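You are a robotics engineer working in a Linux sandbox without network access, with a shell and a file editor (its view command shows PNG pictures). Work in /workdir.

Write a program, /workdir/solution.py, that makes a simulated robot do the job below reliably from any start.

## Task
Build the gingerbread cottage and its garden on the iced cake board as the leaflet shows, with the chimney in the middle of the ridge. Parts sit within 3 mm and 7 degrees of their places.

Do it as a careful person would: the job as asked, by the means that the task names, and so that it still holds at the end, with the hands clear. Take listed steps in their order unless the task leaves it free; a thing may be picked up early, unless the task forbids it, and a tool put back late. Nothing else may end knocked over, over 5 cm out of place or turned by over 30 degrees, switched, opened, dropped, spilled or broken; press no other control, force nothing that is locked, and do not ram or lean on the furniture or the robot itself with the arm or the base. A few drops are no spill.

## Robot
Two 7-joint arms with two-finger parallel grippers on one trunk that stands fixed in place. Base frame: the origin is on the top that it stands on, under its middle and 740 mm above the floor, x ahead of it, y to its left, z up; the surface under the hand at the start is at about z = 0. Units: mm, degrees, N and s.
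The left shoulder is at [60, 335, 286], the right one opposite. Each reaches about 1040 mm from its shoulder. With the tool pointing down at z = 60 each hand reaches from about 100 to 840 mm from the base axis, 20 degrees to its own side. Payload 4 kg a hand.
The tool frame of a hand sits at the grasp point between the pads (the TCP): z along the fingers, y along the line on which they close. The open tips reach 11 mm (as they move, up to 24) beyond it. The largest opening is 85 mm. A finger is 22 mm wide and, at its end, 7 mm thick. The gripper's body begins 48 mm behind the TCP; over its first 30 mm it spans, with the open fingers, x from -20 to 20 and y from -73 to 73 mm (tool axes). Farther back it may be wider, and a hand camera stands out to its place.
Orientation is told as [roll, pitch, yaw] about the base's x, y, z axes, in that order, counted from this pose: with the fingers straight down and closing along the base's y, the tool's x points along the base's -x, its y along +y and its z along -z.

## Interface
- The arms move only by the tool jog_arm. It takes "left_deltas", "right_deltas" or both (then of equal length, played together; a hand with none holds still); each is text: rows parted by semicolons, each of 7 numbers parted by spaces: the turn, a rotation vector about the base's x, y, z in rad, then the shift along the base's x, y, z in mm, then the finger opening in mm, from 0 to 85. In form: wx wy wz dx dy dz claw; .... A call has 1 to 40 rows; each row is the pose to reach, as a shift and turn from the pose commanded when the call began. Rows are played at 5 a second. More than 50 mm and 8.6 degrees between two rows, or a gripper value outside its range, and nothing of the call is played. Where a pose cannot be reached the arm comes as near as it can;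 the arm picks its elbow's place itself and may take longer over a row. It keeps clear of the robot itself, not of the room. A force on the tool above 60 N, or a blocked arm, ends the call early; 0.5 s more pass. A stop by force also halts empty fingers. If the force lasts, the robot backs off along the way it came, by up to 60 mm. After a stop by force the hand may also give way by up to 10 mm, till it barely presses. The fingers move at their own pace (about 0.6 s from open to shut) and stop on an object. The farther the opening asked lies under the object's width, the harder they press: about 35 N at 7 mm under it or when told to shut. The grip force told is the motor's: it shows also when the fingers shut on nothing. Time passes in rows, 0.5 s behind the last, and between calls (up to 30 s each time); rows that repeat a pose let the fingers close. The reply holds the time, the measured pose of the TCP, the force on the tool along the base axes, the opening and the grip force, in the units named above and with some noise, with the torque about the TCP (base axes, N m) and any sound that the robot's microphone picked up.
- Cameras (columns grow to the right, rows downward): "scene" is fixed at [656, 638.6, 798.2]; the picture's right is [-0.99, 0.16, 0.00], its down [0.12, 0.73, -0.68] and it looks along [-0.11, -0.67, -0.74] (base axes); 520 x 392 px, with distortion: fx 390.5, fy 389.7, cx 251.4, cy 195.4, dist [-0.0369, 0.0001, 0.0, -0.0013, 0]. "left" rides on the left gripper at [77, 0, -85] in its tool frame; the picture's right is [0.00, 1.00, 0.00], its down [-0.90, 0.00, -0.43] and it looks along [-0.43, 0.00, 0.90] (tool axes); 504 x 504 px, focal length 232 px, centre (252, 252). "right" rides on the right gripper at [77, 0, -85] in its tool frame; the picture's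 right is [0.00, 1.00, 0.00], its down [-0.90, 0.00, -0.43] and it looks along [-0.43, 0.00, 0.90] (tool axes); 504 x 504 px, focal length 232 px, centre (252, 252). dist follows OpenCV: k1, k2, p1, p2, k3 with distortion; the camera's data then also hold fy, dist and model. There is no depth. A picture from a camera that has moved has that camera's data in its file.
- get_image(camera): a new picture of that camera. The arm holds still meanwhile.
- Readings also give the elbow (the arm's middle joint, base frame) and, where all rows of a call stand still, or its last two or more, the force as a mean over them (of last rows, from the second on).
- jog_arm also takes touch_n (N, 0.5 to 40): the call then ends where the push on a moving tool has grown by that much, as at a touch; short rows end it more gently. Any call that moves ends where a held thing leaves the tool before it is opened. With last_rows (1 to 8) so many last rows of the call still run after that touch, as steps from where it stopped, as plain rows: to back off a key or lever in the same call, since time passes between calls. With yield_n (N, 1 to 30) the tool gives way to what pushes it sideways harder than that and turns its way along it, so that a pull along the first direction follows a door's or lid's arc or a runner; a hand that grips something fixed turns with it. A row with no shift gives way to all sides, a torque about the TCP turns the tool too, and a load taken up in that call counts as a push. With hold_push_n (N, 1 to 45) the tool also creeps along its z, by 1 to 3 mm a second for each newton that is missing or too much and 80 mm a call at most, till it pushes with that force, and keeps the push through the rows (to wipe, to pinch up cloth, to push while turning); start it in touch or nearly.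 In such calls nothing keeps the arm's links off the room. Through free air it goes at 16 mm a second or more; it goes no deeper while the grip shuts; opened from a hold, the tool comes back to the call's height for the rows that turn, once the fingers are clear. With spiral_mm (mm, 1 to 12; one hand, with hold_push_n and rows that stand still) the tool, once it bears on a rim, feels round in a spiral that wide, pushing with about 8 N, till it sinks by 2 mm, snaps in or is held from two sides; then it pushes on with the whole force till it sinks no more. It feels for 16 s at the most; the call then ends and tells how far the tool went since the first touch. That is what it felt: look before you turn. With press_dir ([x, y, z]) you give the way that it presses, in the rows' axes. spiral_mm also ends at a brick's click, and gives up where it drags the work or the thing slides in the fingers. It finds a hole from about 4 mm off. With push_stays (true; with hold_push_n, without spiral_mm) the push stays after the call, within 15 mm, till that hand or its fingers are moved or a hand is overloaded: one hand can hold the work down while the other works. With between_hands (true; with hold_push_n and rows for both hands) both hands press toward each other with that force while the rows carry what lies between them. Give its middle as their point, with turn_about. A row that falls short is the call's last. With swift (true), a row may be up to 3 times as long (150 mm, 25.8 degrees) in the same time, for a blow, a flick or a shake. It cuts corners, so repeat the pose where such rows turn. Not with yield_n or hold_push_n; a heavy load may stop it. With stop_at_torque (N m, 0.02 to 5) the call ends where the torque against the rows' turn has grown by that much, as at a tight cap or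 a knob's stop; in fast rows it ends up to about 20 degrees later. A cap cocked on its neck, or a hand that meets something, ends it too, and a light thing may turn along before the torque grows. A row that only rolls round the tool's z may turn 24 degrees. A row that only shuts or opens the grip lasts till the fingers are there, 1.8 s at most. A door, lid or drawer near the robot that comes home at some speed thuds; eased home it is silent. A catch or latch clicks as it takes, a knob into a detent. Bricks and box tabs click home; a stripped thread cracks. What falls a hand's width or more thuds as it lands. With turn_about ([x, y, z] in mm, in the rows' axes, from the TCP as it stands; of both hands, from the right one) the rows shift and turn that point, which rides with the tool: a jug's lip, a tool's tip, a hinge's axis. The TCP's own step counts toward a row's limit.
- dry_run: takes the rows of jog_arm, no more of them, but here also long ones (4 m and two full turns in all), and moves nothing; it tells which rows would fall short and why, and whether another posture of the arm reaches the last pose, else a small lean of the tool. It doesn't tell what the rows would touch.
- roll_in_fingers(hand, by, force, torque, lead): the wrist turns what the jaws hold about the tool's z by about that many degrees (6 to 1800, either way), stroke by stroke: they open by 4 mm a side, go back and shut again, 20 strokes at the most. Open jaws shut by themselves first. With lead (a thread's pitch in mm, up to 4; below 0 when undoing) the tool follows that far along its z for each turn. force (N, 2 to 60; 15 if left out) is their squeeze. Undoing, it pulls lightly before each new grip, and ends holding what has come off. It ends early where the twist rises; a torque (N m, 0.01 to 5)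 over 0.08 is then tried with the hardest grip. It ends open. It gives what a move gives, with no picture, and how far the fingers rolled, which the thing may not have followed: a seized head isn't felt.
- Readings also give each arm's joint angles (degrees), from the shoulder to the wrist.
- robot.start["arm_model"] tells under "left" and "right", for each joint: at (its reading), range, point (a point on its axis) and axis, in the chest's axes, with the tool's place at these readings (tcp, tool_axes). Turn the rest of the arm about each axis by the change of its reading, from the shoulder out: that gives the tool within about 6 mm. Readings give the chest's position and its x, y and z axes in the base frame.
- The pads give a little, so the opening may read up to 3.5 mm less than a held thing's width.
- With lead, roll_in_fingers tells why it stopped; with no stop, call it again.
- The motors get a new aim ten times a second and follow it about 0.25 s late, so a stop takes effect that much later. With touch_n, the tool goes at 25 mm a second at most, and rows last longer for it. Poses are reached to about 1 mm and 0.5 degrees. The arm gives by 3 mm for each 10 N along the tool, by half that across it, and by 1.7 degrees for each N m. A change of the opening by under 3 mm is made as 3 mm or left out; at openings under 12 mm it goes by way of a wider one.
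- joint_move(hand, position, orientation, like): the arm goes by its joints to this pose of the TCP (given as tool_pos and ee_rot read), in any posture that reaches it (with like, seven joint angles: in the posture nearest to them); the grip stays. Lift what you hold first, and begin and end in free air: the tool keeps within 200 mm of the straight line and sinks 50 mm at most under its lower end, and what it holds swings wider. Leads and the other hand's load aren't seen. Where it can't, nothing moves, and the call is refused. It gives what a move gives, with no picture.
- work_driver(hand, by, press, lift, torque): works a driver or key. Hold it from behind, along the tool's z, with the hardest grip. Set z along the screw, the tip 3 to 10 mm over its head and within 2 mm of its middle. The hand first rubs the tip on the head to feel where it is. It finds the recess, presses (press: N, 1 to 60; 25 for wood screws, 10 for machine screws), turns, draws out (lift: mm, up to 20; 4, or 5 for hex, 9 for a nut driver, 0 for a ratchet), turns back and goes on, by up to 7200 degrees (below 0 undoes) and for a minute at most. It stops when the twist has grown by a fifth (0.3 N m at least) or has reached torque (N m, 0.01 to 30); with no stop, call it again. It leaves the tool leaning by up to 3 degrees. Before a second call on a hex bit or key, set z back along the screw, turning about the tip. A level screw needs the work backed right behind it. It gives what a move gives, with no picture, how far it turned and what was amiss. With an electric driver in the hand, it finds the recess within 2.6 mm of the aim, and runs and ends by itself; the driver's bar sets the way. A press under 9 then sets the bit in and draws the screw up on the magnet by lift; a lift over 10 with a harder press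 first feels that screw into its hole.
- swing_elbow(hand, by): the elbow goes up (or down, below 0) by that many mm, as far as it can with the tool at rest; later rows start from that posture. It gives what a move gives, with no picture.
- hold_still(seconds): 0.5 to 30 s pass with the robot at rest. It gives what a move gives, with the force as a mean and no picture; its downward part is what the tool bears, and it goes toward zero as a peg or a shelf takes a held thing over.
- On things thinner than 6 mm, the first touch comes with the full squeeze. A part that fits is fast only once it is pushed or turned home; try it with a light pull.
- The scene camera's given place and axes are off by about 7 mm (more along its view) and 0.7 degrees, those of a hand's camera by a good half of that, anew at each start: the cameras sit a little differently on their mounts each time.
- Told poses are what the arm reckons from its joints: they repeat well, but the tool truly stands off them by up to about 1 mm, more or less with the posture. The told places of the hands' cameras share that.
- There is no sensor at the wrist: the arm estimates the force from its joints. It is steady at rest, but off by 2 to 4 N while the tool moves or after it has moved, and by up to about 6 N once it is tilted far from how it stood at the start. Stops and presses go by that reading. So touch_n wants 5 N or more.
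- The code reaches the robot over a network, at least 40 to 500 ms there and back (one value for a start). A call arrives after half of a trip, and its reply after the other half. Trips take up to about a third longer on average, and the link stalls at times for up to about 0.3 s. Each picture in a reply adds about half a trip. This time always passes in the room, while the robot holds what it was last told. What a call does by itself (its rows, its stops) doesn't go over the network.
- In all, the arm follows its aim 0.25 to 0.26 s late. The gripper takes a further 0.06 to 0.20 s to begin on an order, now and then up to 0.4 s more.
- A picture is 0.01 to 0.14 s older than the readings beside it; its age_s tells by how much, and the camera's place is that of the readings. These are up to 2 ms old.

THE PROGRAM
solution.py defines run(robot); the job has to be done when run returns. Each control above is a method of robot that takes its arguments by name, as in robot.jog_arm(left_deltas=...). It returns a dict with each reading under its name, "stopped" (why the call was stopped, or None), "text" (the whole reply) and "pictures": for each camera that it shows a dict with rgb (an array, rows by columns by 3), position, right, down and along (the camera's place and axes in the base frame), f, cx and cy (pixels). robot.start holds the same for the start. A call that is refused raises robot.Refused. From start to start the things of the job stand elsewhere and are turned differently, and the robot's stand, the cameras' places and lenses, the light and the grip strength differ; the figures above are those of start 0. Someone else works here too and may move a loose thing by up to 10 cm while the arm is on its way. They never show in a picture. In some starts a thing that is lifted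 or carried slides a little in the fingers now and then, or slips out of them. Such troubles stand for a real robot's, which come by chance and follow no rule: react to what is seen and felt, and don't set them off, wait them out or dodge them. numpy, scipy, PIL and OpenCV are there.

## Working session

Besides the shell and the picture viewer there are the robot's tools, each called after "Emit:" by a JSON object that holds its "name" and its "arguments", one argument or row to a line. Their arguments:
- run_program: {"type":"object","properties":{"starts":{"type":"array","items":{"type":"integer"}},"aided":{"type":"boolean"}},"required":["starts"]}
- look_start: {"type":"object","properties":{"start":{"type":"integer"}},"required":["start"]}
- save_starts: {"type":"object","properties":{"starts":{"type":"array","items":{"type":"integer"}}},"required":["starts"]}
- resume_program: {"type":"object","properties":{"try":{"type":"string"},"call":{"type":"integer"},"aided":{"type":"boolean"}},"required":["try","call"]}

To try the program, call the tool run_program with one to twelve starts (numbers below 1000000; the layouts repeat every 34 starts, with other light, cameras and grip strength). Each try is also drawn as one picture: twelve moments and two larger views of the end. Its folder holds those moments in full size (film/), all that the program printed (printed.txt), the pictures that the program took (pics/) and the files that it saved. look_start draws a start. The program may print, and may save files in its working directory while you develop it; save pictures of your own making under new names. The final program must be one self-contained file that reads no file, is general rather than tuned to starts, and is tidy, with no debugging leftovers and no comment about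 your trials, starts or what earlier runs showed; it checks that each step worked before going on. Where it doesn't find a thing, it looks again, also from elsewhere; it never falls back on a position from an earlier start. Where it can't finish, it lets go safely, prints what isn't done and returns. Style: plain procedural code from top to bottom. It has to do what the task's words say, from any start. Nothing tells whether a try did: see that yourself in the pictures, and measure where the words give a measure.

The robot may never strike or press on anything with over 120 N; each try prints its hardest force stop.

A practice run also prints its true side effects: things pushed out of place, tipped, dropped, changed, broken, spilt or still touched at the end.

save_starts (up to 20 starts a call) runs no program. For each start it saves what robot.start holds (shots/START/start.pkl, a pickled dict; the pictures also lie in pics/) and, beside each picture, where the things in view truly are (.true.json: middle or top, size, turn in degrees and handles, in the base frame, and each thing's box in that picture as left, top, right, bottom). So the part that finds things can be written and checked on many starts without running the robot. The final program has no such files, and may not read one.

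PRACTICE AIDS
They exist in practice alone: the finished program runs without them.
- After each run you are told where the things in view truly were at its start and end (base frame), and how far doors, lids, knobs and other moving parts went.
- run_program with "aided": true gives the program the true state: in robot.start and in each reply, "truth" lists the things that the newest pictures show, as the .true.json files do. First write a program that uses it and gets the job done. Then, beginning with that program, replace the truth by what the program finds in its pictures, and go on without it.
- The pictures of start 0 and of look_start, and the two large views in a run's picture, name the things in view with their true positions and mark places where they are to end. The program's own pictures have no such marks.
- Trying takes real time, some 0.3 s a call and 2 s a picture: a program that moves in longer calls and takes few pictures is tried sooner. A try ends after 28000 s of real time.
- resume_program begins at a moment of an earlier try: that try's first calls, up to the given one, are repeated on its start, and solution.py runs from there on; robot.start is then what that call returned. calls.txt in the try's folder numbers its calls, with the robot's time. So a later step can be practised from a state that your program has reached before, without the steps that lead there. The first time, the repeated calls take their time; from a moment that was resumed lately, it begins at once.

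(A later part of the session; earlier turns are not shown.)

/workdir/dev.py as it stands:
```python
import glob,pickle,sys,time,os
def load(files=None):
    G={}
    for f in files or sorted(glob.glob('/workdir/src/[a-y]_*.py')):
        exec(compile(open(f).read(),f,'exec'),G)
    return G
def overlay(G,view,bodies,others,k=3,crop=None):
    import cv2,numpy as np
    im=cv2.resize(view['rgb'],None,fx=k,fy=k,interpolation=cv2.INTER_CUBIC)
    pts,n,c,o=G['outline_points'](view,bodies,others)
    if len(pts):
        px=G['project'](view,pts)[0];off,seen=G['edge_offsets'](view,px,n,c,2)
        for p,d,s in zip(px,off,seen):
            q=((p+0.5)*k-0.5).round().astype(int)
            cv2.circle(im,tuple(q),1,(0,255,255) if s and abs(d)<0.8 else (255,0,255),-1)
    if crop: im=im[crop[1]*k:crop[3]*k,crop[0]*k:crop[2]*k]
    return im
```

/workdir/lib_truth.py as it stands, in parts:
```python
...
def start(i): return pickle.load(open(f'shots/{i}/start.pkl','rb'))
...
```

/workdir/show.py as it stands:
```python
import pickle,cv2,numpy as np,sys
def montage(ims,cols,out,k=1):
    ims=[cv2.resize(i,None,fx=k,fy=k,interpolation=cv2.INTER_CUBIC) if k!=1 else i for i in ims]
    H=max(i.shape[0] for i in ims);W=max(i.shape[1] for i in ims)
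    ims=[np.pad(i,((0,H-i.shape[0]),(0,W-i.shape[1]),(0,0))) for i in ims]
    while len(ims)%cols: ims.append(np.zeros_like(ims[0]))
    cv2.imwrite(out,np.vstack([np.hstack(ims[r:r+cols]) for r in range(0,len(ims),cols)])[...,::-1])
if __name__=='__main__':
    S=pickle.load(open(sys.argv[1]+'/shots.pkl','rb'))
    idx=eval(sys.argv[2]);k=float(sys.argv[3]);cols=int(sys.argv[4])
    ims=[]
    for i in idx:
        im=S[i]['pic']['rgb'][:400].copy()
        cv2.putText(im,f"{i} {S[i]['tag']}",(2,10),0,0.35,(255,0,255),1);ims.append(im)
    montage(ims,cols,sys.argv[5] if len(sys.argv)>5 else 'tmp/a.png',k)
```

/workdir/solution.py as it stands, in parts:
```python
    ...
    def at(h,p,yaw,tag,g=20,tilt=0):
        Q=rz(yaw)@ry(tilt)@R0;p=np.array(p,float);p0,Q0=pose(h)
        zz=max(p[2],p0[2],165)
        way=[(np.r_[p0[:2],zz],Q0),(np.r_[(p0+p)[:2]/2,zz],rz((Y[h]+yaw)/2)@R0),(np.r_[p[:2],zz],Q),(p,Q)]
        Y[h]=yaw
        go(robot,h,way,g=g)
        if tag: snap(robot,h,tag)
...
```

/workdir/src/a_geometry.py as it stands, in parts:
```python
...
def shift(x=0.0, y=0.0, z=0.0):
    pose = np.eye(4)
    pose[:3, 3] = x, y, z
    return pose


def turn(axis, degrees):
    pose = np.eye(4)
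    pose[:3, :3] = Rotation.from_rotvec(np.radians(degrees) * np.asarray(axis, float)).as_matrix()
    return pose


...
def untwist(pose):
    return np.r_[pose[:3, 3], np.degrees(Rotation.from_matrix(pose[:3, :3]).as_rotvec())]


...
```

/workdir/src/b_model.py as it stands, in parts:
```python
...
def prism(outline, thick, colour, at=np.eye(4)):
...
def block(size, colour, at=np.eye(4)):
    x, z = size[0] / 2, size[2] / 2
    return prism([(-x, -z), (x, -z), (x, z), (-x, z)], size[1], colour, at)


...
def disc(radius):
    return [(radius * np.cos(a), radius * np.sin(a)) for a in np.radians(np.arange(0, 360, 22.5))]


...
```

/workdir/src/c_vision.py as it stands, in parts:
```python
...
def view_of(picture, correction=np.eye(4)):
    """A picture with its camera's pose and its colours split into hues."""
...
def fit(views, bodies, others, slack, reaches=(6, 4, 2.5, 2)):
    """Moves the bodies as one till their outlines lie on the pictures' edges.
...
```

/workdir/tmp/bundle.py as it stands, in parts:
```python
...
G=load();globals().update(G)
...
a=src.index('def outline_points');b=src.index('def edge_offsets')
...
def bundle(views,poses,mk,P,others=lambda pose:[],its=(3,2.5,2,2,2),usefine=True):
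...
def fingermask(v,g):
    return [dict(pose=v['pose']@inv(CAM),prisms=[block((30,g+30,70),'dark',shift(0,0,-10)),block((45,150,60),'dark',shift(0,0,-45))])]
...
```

View /workdir/tmp/l0.png

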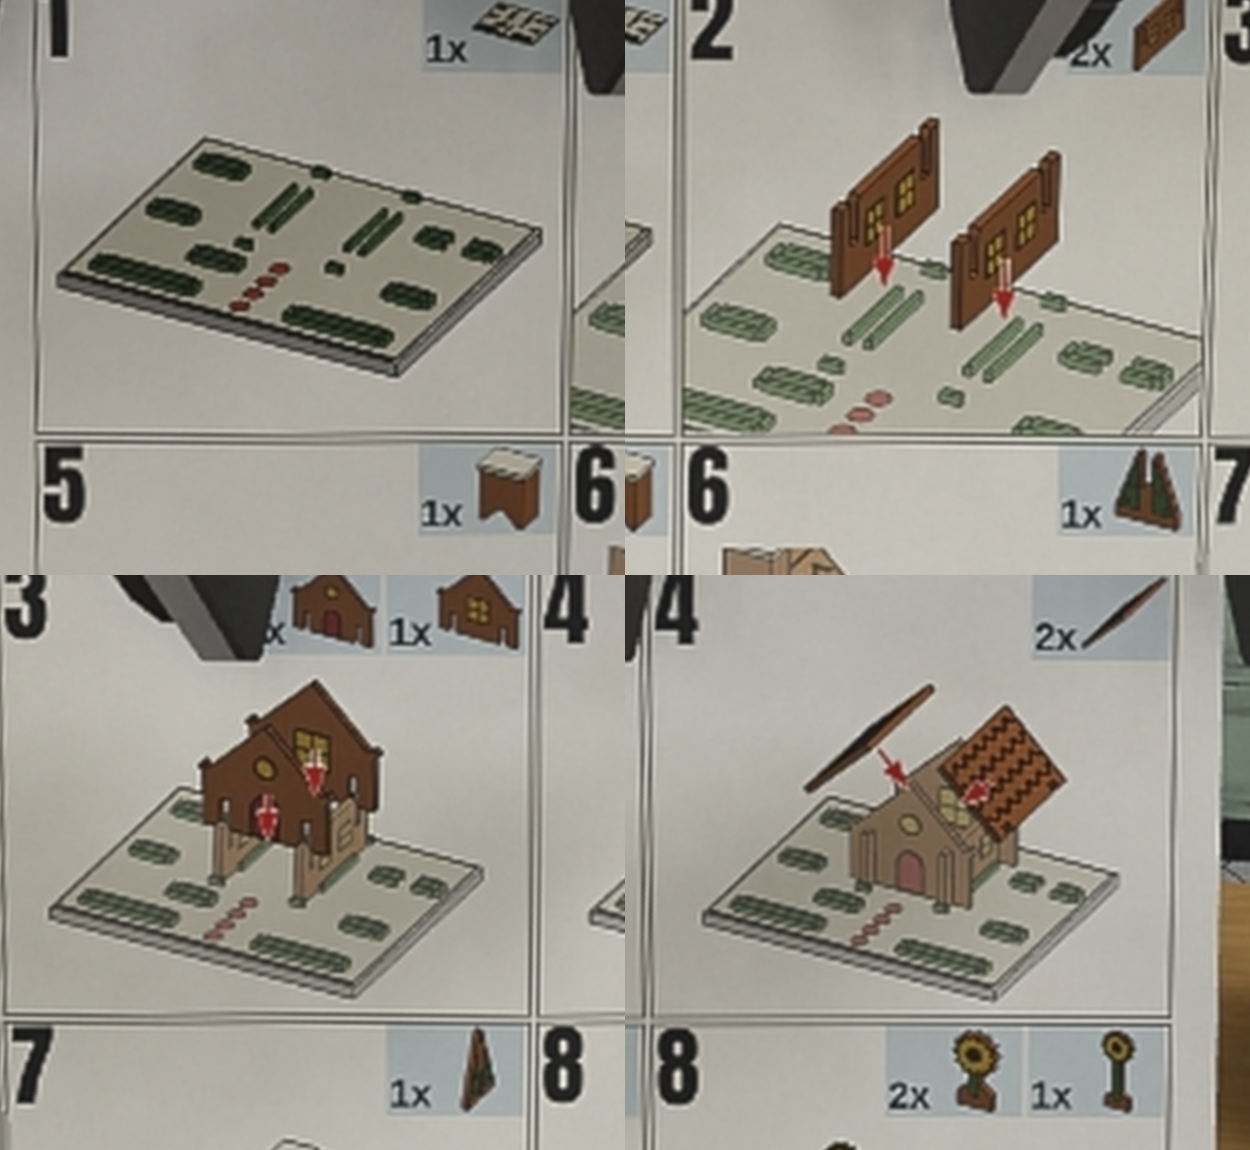

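View /workdir/tmp/l1.png

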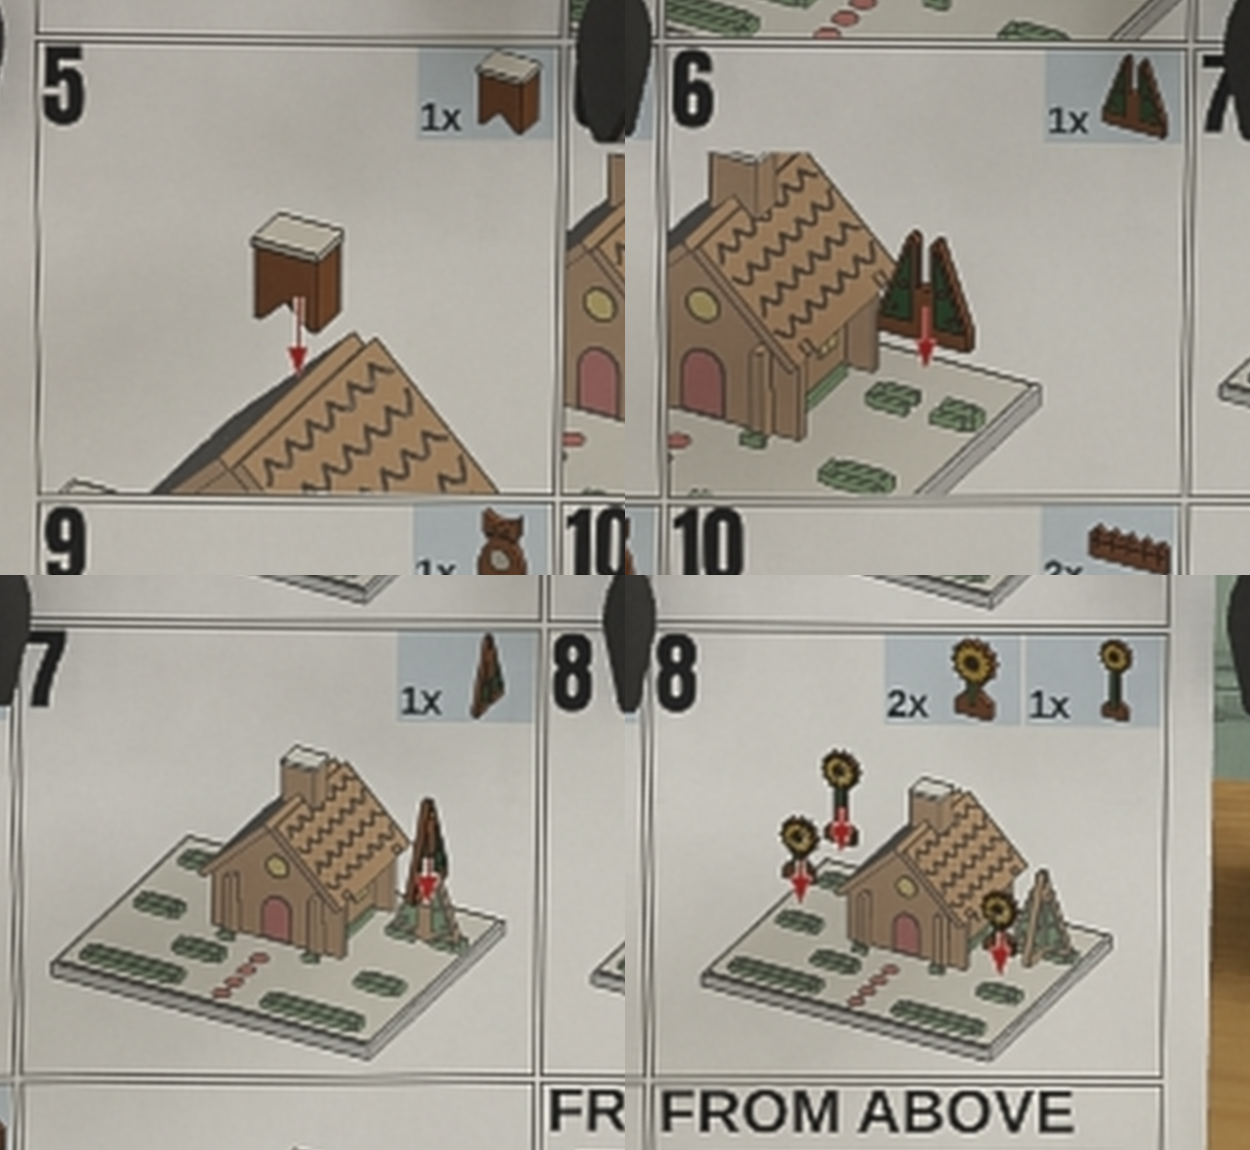

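```bash
cd /workdir && python3 show.py runs/009_start2 "[0,4,7,15,16,45]" 1.2 3 tmp/a.png
```

```text
(no output)
```

View /workdir/tmp/a.png

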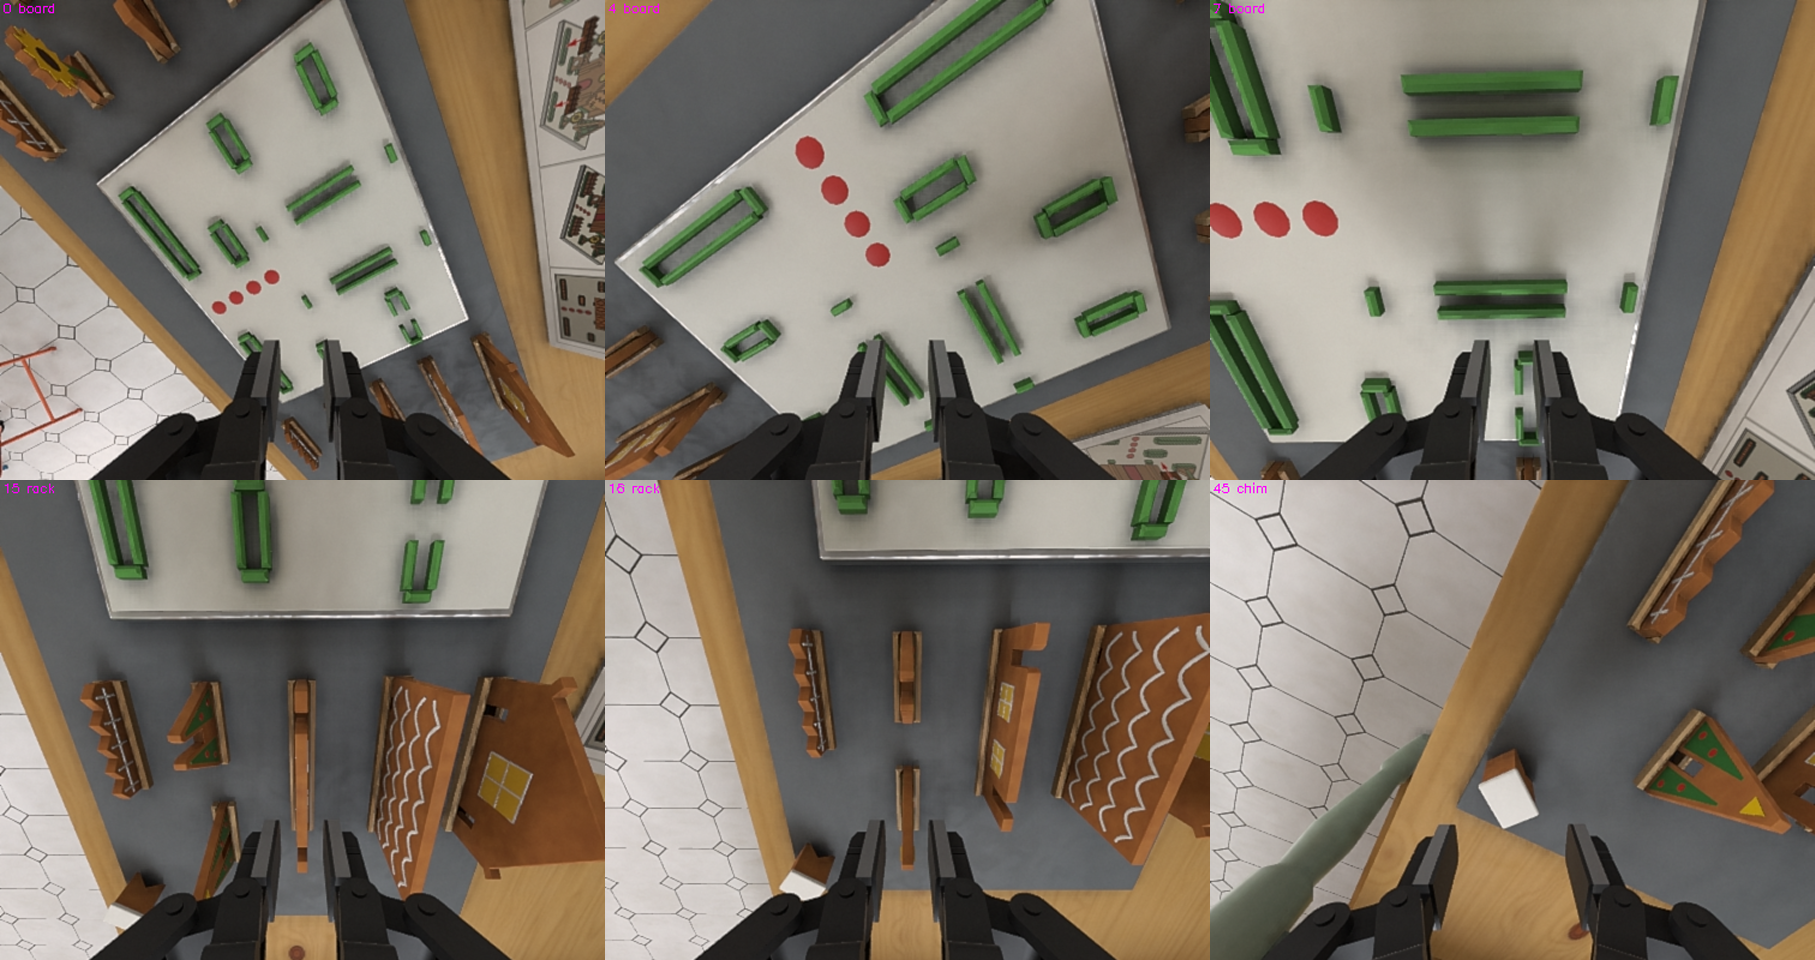

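```bash
cd /workdir && python3 -c "
import pickle,cv2,numpy as np
from show import montage
S=pickle.load(open('runs/009_start2/shots.pkl','rb'))
ims=[S[7]['pic']['rgb'][0:140,0:200],S[7]['pic']['rgb'][20:160,150:350],S[8]['pic']['rgb'][0:140,150:350],S[6]['pic']['rgb'][0:140,150:350],S[9]['pic']['rgb'][0:140,300:500],S[10]['pic']['rgb'][0:140,150:350]]
ims=[np.clip(i*1.5,0,255).astype('u1') for i in ims]
montage(ims,2,'tmp/a.png',4)
"
```

```text
(no output)
```

View /workdir/tmp/a.png

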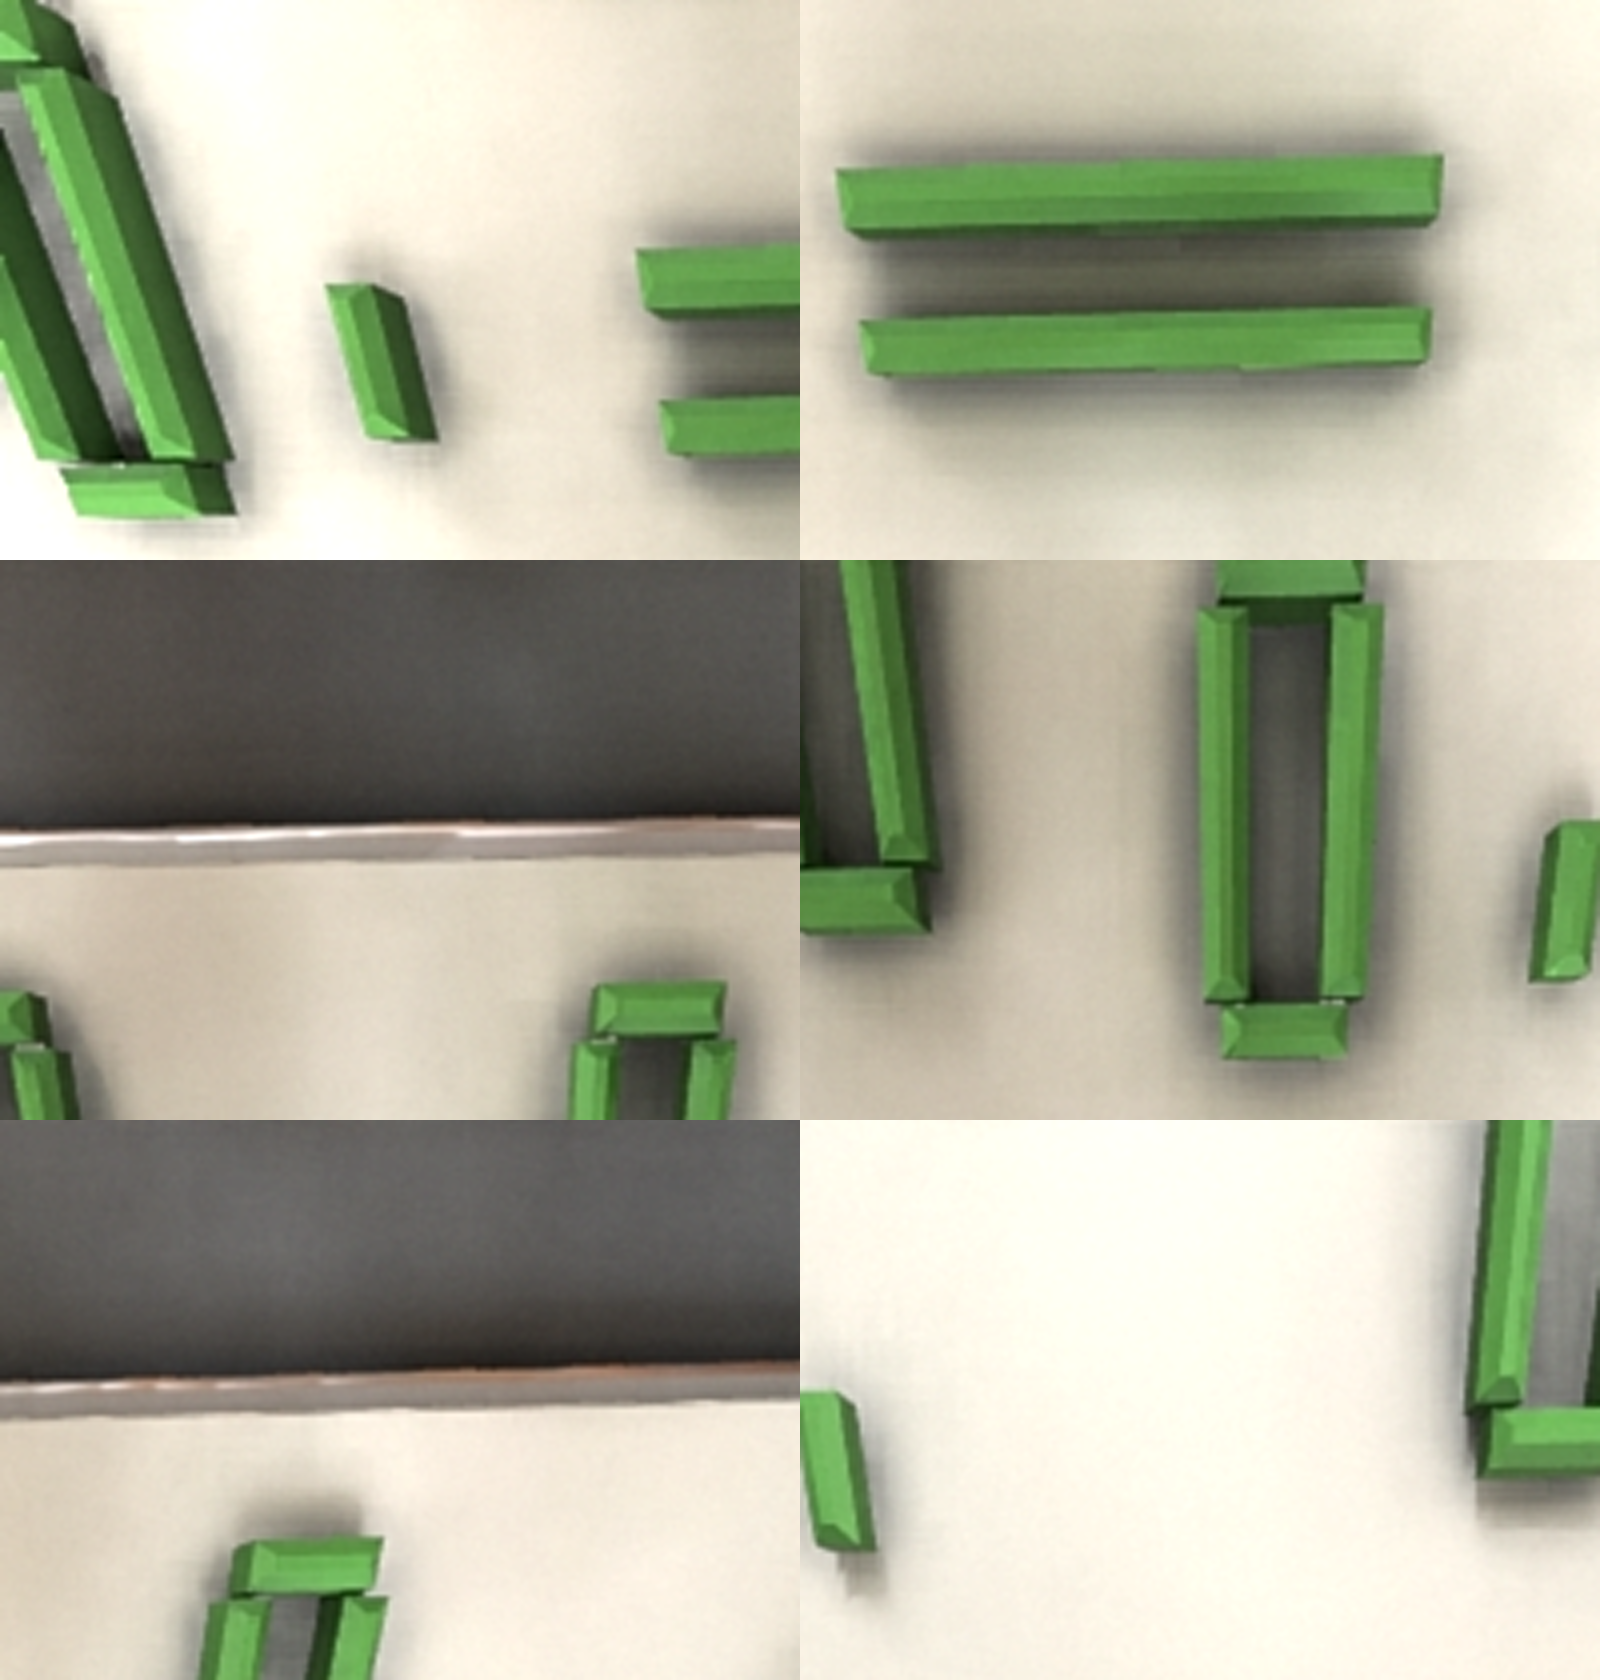

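```bash
cd /workdir && cat > tmp/fit2.py <<'E'
import sys;sys.path.insert(0,'.');sys.path.insert(0,'tmp')
from bundle import *
P=dict(w=2.5,h=6,gap=4.25,eg=.8,el=14,dr=7.75,d0=-35,d1=-57,d2=-79,d3=-101,dx=0,fx=85,fy=-98,fl=80,s1x=-112,s1y=0,s2x=112,s2y=-30,s3x=-112,s3y=80,sl=30,cx=-48,cy=-50,cl=33,tx=108,ty=60,t0=8,t1=29,tl=58,wr=32,wl=120,wel=14,ex=0,wgap=4.25,dz=.2,hy=45,hx=40,hey=45)
def mk(P):
    def rb(L,at):return block((2*P['w'],L,P['h']),'green',at@shift(z=P['h']/2))
    def sk(at,L,spans,el=P['el'],gap=P['gap'],e=0):
        return [rb(b-a,at@shift((a+b)/2,s*(gap+P['w']))@turn(Z,90)) for a,b in spans for s in(-1,1)]+[rb(el,at@shift(e+s*(L/2+P['eg']+P['w']))) for s in(-1,1)]
    pr=[block((300,240,12),'icing',shift(z=-6))]+[prism(disc(P['dr']),0.2,'red',shift(P['dx'],P[f'd{i}'],P['dz'])@FLAT) for i in range(4)]
    for x,y,L in[(-P['fx'],P['fy'],P['fl']),(P['fx'],P['fy'],P['fl']),(P['s1x'],P['s1y'],P['sl']),(P['s2x'],P['s2y'],P['sl']),(P['s3x'],P['s3y'],P['sl']),(P['cx'],P['cy'],P['cl'])]:
        pr+=sk(shift(x,y),L,[(-L/2-P['ex'],L/2+P['ex'])])
    pr+=sk(shift(P['tx'],P['ty']),P['tl'],[(-P['t1'],-P['t0']),(P['t0'],P['t1'])])
    for x in(-P['hx'],P['hx']):pr+=sk(shift(x,P['hy'])@turn(Z,90),P['wl'],[(-P['wr'],P['wr'])],P['wel'],P['wgap'],P['hey']-P['hy'])
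    return pr
S=pickle.load(open('runs/009_start2/shots.pkl','rb'))
views=[];poses=[]
for s in S:
    if s['tag']!='board':continue
    v=view_of(s['pic']);v['hand']=fingermask(v,20)
    b=dict(pose=shift(507,-63,23)@turn(Z,90.7),prisms=mk(P))
    r=fit([v],[b],[],[9,9,5,1,1,2],(10,8,6,4,2.5,2))
    if r['match']>0.5 and r['count']>400:views.append(v);poses.append(b['pose'])
print(len(views))
bundle(views,poses,mk,P,its=(2,2,2))
print(np.mean([untwist(inv(shift(507,-63,23)@turn(Z,90.7))@p) for p in poses],0))
E
time python3 tmp/fit2.py; python3 - <<'E'
import pickle
S=pickle.load(open('/workdir/runs/009_start2/shots.pkl','rb'))
for t in S[0]['r']['truth']:print(t['name'],t['centre'],t['size'],t['yaw'])
import numpy as np
print(S[0]['st']['text'])
st=pickle.load(open('/workdir/shots/0/start.pkl','rb'));print(st['arm_model'])
E
```

```text
28
18378 mad 0.162 in 0.897
18035 mad 0.157 in 0.906
18007 mad 0.158 in 0.906
{'w': 2.48, 'h': 6.09, 'gap': 4.21, 'eg': 0.75, 'el': 14.28, 'dr': 7.79, 'd0': -34.89, 'd1': -56.83, 'd2': -78.81, 'd3': -100.74, 'dx': 0.01, 'fx': 84.83, 'fy': -97.78, 'fl': 79.97, 's1x': -111.79, 's1y': 0.03, 's2x': 111.72, 's2y': -29.9, 's3x': -111.8, 's3y': 79.9, 'sl': 30.13, 'cx': -47.86, 'cy': -49.87, 'cl': 33.01, 'tx': 107.68, 'ty': 59.91, 't0': 7.97, 't1': 28.95, 'tl': 57.91, 'wr': 31.92, 'wl': 119.9, 'wel': 13.93, 'ex': -0.1, 'wgap': 4.21, 'dz': -0.02, 'hy': 44.97, 'hx': 39.91, 'hey': 44.95}
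[ 1.14  0.8   2.13  0.08  0.02 -0.08]
iced cake board [507.0, -63.0, 20.0] [300.0, 240.0, 22.0] 91.0
gingerbread side wall [514.0, -308.0, 38.0] [120.0, 7.0, 58.0] 91.0
gingerbread side wall [509.0, 182.0, 38.0] [120.0, 7.0, 58.0] 91.0
gingerbread door gable [384.0, -309.0, 66.0] [132.0, 7.0, 114.0] 91.0
gingerbread window gable [379.0, 181.0, 66.0] [132.0, 7.0, 114.0] 91.0
gingerbread roof slab [449.0, -309.0, 53.0] [124.0, 7.0, 88.0] 91.0
gingerbread roof slab [444.0, 181.0, 53.0] [124.0, 7.0, 88.0] 91.0
gingerbread lower tree half [574.0, 153.0, 42.0] [58.0, 7.0, 66.0] 91.0
gingerbread upper tree half [573.0, 248.0, 52.0] [58.0, 7.0, 86.0] 91.0
gingerbread tall sunflower [580.0, -407.0, 56.0] [36.0, 7.0, 93.0] 91.0
gingerbread short sunflower [580.0, -337.0, 41.0] [36.0, 7.0, 64.0] 91.0
gingerbread short sunflower [579.0, -267.0, 41.0] [36.0, 7.0, 64.0] 91.0
gingerbread cat [645.0, -381.0, 36.0] [34.0, 7.0, 53.0] 91.0
gingerbread fence [644.0, -286.0, 25.0] [80.0, 7.0, 32.0] 91.0
gingerbread fence [639.0, 164.0, 25.0] [80.0, 7.0, 32.0] 91.0
gingerbread chimney [660.0, 314.0, 29.0] [32.0, 24.0, 40.0] 145.0
t: 7.1
left_tool_pos: [506.8, -62.5, 200.2]
left_ee_rot: [0.1, 0.0, 60.0]
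left_force: [-0.7, 0.0, 2.9]
left_wrist_torque: [0.08, -0.07, 0.16]
left_finger_gap: 19.9
left_grasp_force: 0.0
left_joint angles: [33.6, 45.1, -16.9, 60.4, 12.3, 76.2, 71.3]
left_elbow: [309.8, 171.0, 583.9]
right_tool_pos: [400.5, -429.7, 300.2]
right_ee_rot: [-0.1, -0.2, -90.0]
right_force: [-0.1, 0.8, 0.0]
right_wrist_torque: [-0.18, -0.11, -0.14]
right_finger_gap: 19.9
right_grasp_force: 0.1
right_joint angles: [99.5, -24.1, 94.0, 101.4, 24.7, 78.1, 79.4]
right_elbow: [99.1, -492.1, 672.9]
left joints allow a turn about the tool's z of: [120.0, -280.0]
chest position: [-0.0, -0.2, 285.8]
chest axes: [[1.0, 0.0, 0.0], [0.0, 1.0, 0.0], [0.0, 0.0, 1.0]]
{'left': {'at': [-2.42, 20.45, -41.41, 84.19, 13.52, 80.47, 140.53], 'range': [[-175.0, 175.0], [-126.0, 126.0], [-175.0, 175.0], [2.0, 145.0], [-175.0, 175.0], [-117.0, 117.0], [-175.0, 175.0]], 'point': [[60.0, 330.0, -128.3], [59.8, 335.4, 0.0], [132.9, 344.8, 197.2], [202.6, 343.0, 395.7], [357.6, 207.5, 362.6], [438.2, 141.0, 345.1], [438.0, 140.8, 177.6]], 'axis': [[0.0, 0.0, -1.0], [-0.0422, 0.9991, 0.0], [0.3491, 0.0147, 0.937], [0.5876, 0.7755, -0.2311], [0.7616, -0.6265, -0.1659], [0.6352, 0.7723, -0.0006], [-0.0005, -0.0003, -1.0]], 'slides': [False, False, False, False, False, False, False], 'tcp': [437.9, 140.8, 35.6], 'tool_axes': [[-1.0, -0.0006, 0.0005], [-0.0006, 1.0, -0.0003], [-0.0005, -0.0003, -1.0]]}, 'right': {'at': [-26.76, 18.35, -64.27, 85.99, 16.55, 85.88, 142.4], 'range': [[-175.0, 175.0], [-126.0, 126.0], [-175.0, 175.0], [2.0, 145.0], [-175.0, 175.0], [-117.0, 117.0], [-175.0, 175.0]], 'point': [[60.0, -330.0, -128.3], [57.6, -334.8, 0.0], [113.9, -370.3, 199.7], [169.4, -395.2, 401.2], [330.7, -263.7, 388.4], [414.4, -199.2, 381.0], [414.6, -198.9, 213.6]], 'axis': [[0.0, 0.0, 1.0], [0.4502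, 0.8929, 0.0], [-0.2811, 0.1418, -0.9491], [-0.568, 0.7726, 0.2836], [-0.7913, -0.6074, 0.0699], [-0.6089, 0.7932, -0.0006], [-0.0019, -0.0007, 1.0]], 'slides': [False, False, False, False, False, False, False], 'tcp': [414.9, -198.8, 71.5], 'tool_axes': [[-1.0, 0.0015, -0.0019], [0.0015, 1.0, 0.0007], [0.0019, 0.0007, -1.0]]}}
real	0m7.930s
user	0m8.052s
sys	0m0.492s
```

```bash
cd /workdir && cat > tmp/fit3.py <<'E'
import sys;sys.path.insert(0,'.');sys.path.insert(0,'tmp')
from bundle import *
RACK=[('gable',0,-245),('gable',0,245),('slab',65,-245),('slab',65,245),('wall',130,-245),('wall',130,245),('lower tree',195,215),('upper tree',195,310),('tall sunflower',195,-345),('short sunflower',195,-275),('short sunflower',195,-205),('cat',260,-320),('fence',260,-225),('fence',260,225)]
FOOT={'gable':122,'slab':124,'wall':120,'lower tree':58,'upper tree':58,'tall sunflower':30,'short sunflower':30,'cat':33,'fence':80}
P=dict(w=2.5,h=6,gap=4.25,ex=0,th=7,dz=0,**{f'v{i}':r[2] for i,r in enumerate(RACK)},**{f'u{i}':r[1] for i,r in enumerate(RACK)},**{f'r{i}':FOOT[r[0]] for i,r in enumerate(RACK)},bx=0,by=0,bz=14,ba=0)
G['HUES']['red2']=(38,40,0)
def mk(P):
    pr=[block((350,820,9),'mat',shift(135,0,-4.5))]
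    for i,(k,u,v) in enumerate(RACK):
        at=shift(P[f'u{i}'],P[f'v{i}'])@turn(Z,90)
        pr.append(prism(OUTLINES[k],P['th'],'brown',at@shift(z=P['dz'])))
        pr+=[block((P[f'r{i}'],2*P['w'],P['h']),'snow',at@shift(0,s*(P['gap']+P['w']),P['h']/2)) for s in(-1,1)]
    at=shift(125.5+P['bx'],-0.5+P['by'],P['bz'])@turn(Z,90+P['ba'])
    pr.append(block((300,240,12),'icing',at@shift(z=-6)))
    for x,y,L in[(-85,-98,80),(85,-98,80),(-112,0,30),(112,-30,30),(-112,80,30),(-48,-50,33)]:
        pr+=[block((L,5,6),'green',at@shift(x,y+s*6.7,3)) for s in(-1,1)]+[block((5,14,6),'green',at@shift(x+s*(L/2+3.25),y,3)) for s in(-1,1)]
    return pr
G['HUES']['snow']=(38,40,0)
S=pickle.load(open('runs/009_start2/shots.pkl','rb'))
views=[];poses=[];R=shift(381.5,-64,9)@turn(Z,0.6)
for s in S:
    if s['tag']!='rack':continue
    v=view_of(s['pic']);v['hand']=fingermask(v,20)
    b=dict(pose=R,prisms=mk(P))
    r=fit([v],[b],[],[9,9,5,1,1,2],(10,8,6,4,2.5,2));print(r['match'].round(2),r['count'],untwist(inv(R)@b['pose']))
    if r['match']>0.3 and r['count']>300:views.append(v);poses.append(b['pose'])
print(len(views))
bundle(views,poses,mk,P,its=(3,2,2))
print(np.mean([untwist(inv(R)@p) for p in poses],0))
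montage([overlay(G,views[i],[dict(pose=poses[i],prisms=mk(P))],[],2,(0,0,504,400)) for i in(1,4,9,10)],2,'tmp/a.png')
E
time python3 tmp/fit3.py
```

```text
0.68 705 [ 2.68  1.8  -0.07  0.06  0.05  0.49]
0.61 767 [ 1.69  0.73  3.67 -0.01  0.56  0.44]
0.63 660 [ 1.62  0.39  2.26 -0.06  0.52  0.47]
0.63 651 [ 1.22  0.83  4.27 -0.33  0.39  0.31]
0.73 631 [ 0.61 -0.24  1.61 -0.14 -0.37  0.25]
0.72 310 [-1.1   0.44  1.51  0.07 -0.06  0.04]
0.66 384 [ 1.8  -2.58  0.32  0.11 -0.2   0.34]
0.67 697 [ 1.99 -1.45  1.57  0.21 -0.1   0.47]
0.75 774 [-2.65  3.18  2.86  0.28  0.26 -0.3 ]
0.69 936 [-3.    4.06  4.74  0.27  0.48 -0.26]
0.66 676 [-2.56  4.38  4.46  0.43  0.22 -0.33]
0.74 512 [-3.14  5.08  5.37  0.56  0.2  -0.29]
0.76 802 [ 3.73  3.99  2.32  0.22 -0.5  -0.19]
0.75 447 [ 4.07  5.29  2.85  0.47 -0.26 -0.3 ]
0.66 464 [ 4.74 -1.97  0.1  -0.41 -0.03 -0.34]
0.74 761 [ 4.95 -3.06  0.48 -0.35 -0.03 -0.4 ]
16
8701 mad 0.251 in 0.808
8333 mad 0.235 in 0.829
8328 mad 0.236 in 0.826
{'w': 2.08, 'h': 8.41, 'gap': 5.07, 'ex': -0.0, 'th': 6.59, 'dz': -0.44, 'v0': -245.22, 'v1': 244.8, 'v2': -245.09, 'v3': 244.77, 'v4': -245.13, 'v5': 244.9, 'v6': 214.85, 'v7': 310.25, 'v8': -345.32, 'v9': -275.02, 'v10': -205.05, 'v11': -320.19, 'v12': -225.06, 'v13': 225.07, 'u0': 0.05, 'u1': -0.36, 'u2': 65.18, 'u3': 64.84, 'u4': 130.18, 'u5': 130.09, 'u6': 195.21, 'u7': 195.21, 'u8': 195.28, 'u9': 195.42, 'u10': 195.31, 'u11': 260.49, 'u12': 260.37, 'u13': 260.22, 'r0': 122.06, 'r1': 122.38, 'r2': 123.96, 'r3': 123.91, 'r4': 119.52, 'r5': 119.8, 'r6': 57.85, 'r7': 58.07, 'r8': 30.09, 'r9': 29.68, 'r10': 29.8, 'r11': 33.21, 'r12': 80.15, 'r13': 79.7, 'bx': -0.31, 'by': 0.32, 'bz': 13.89, 'ba': 0.04}
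[ 1.18  1.24  2.4  -0.02  0.04  0.02]
real	0m7.779s
user	0m8.207s
sys	0m0.175s
```

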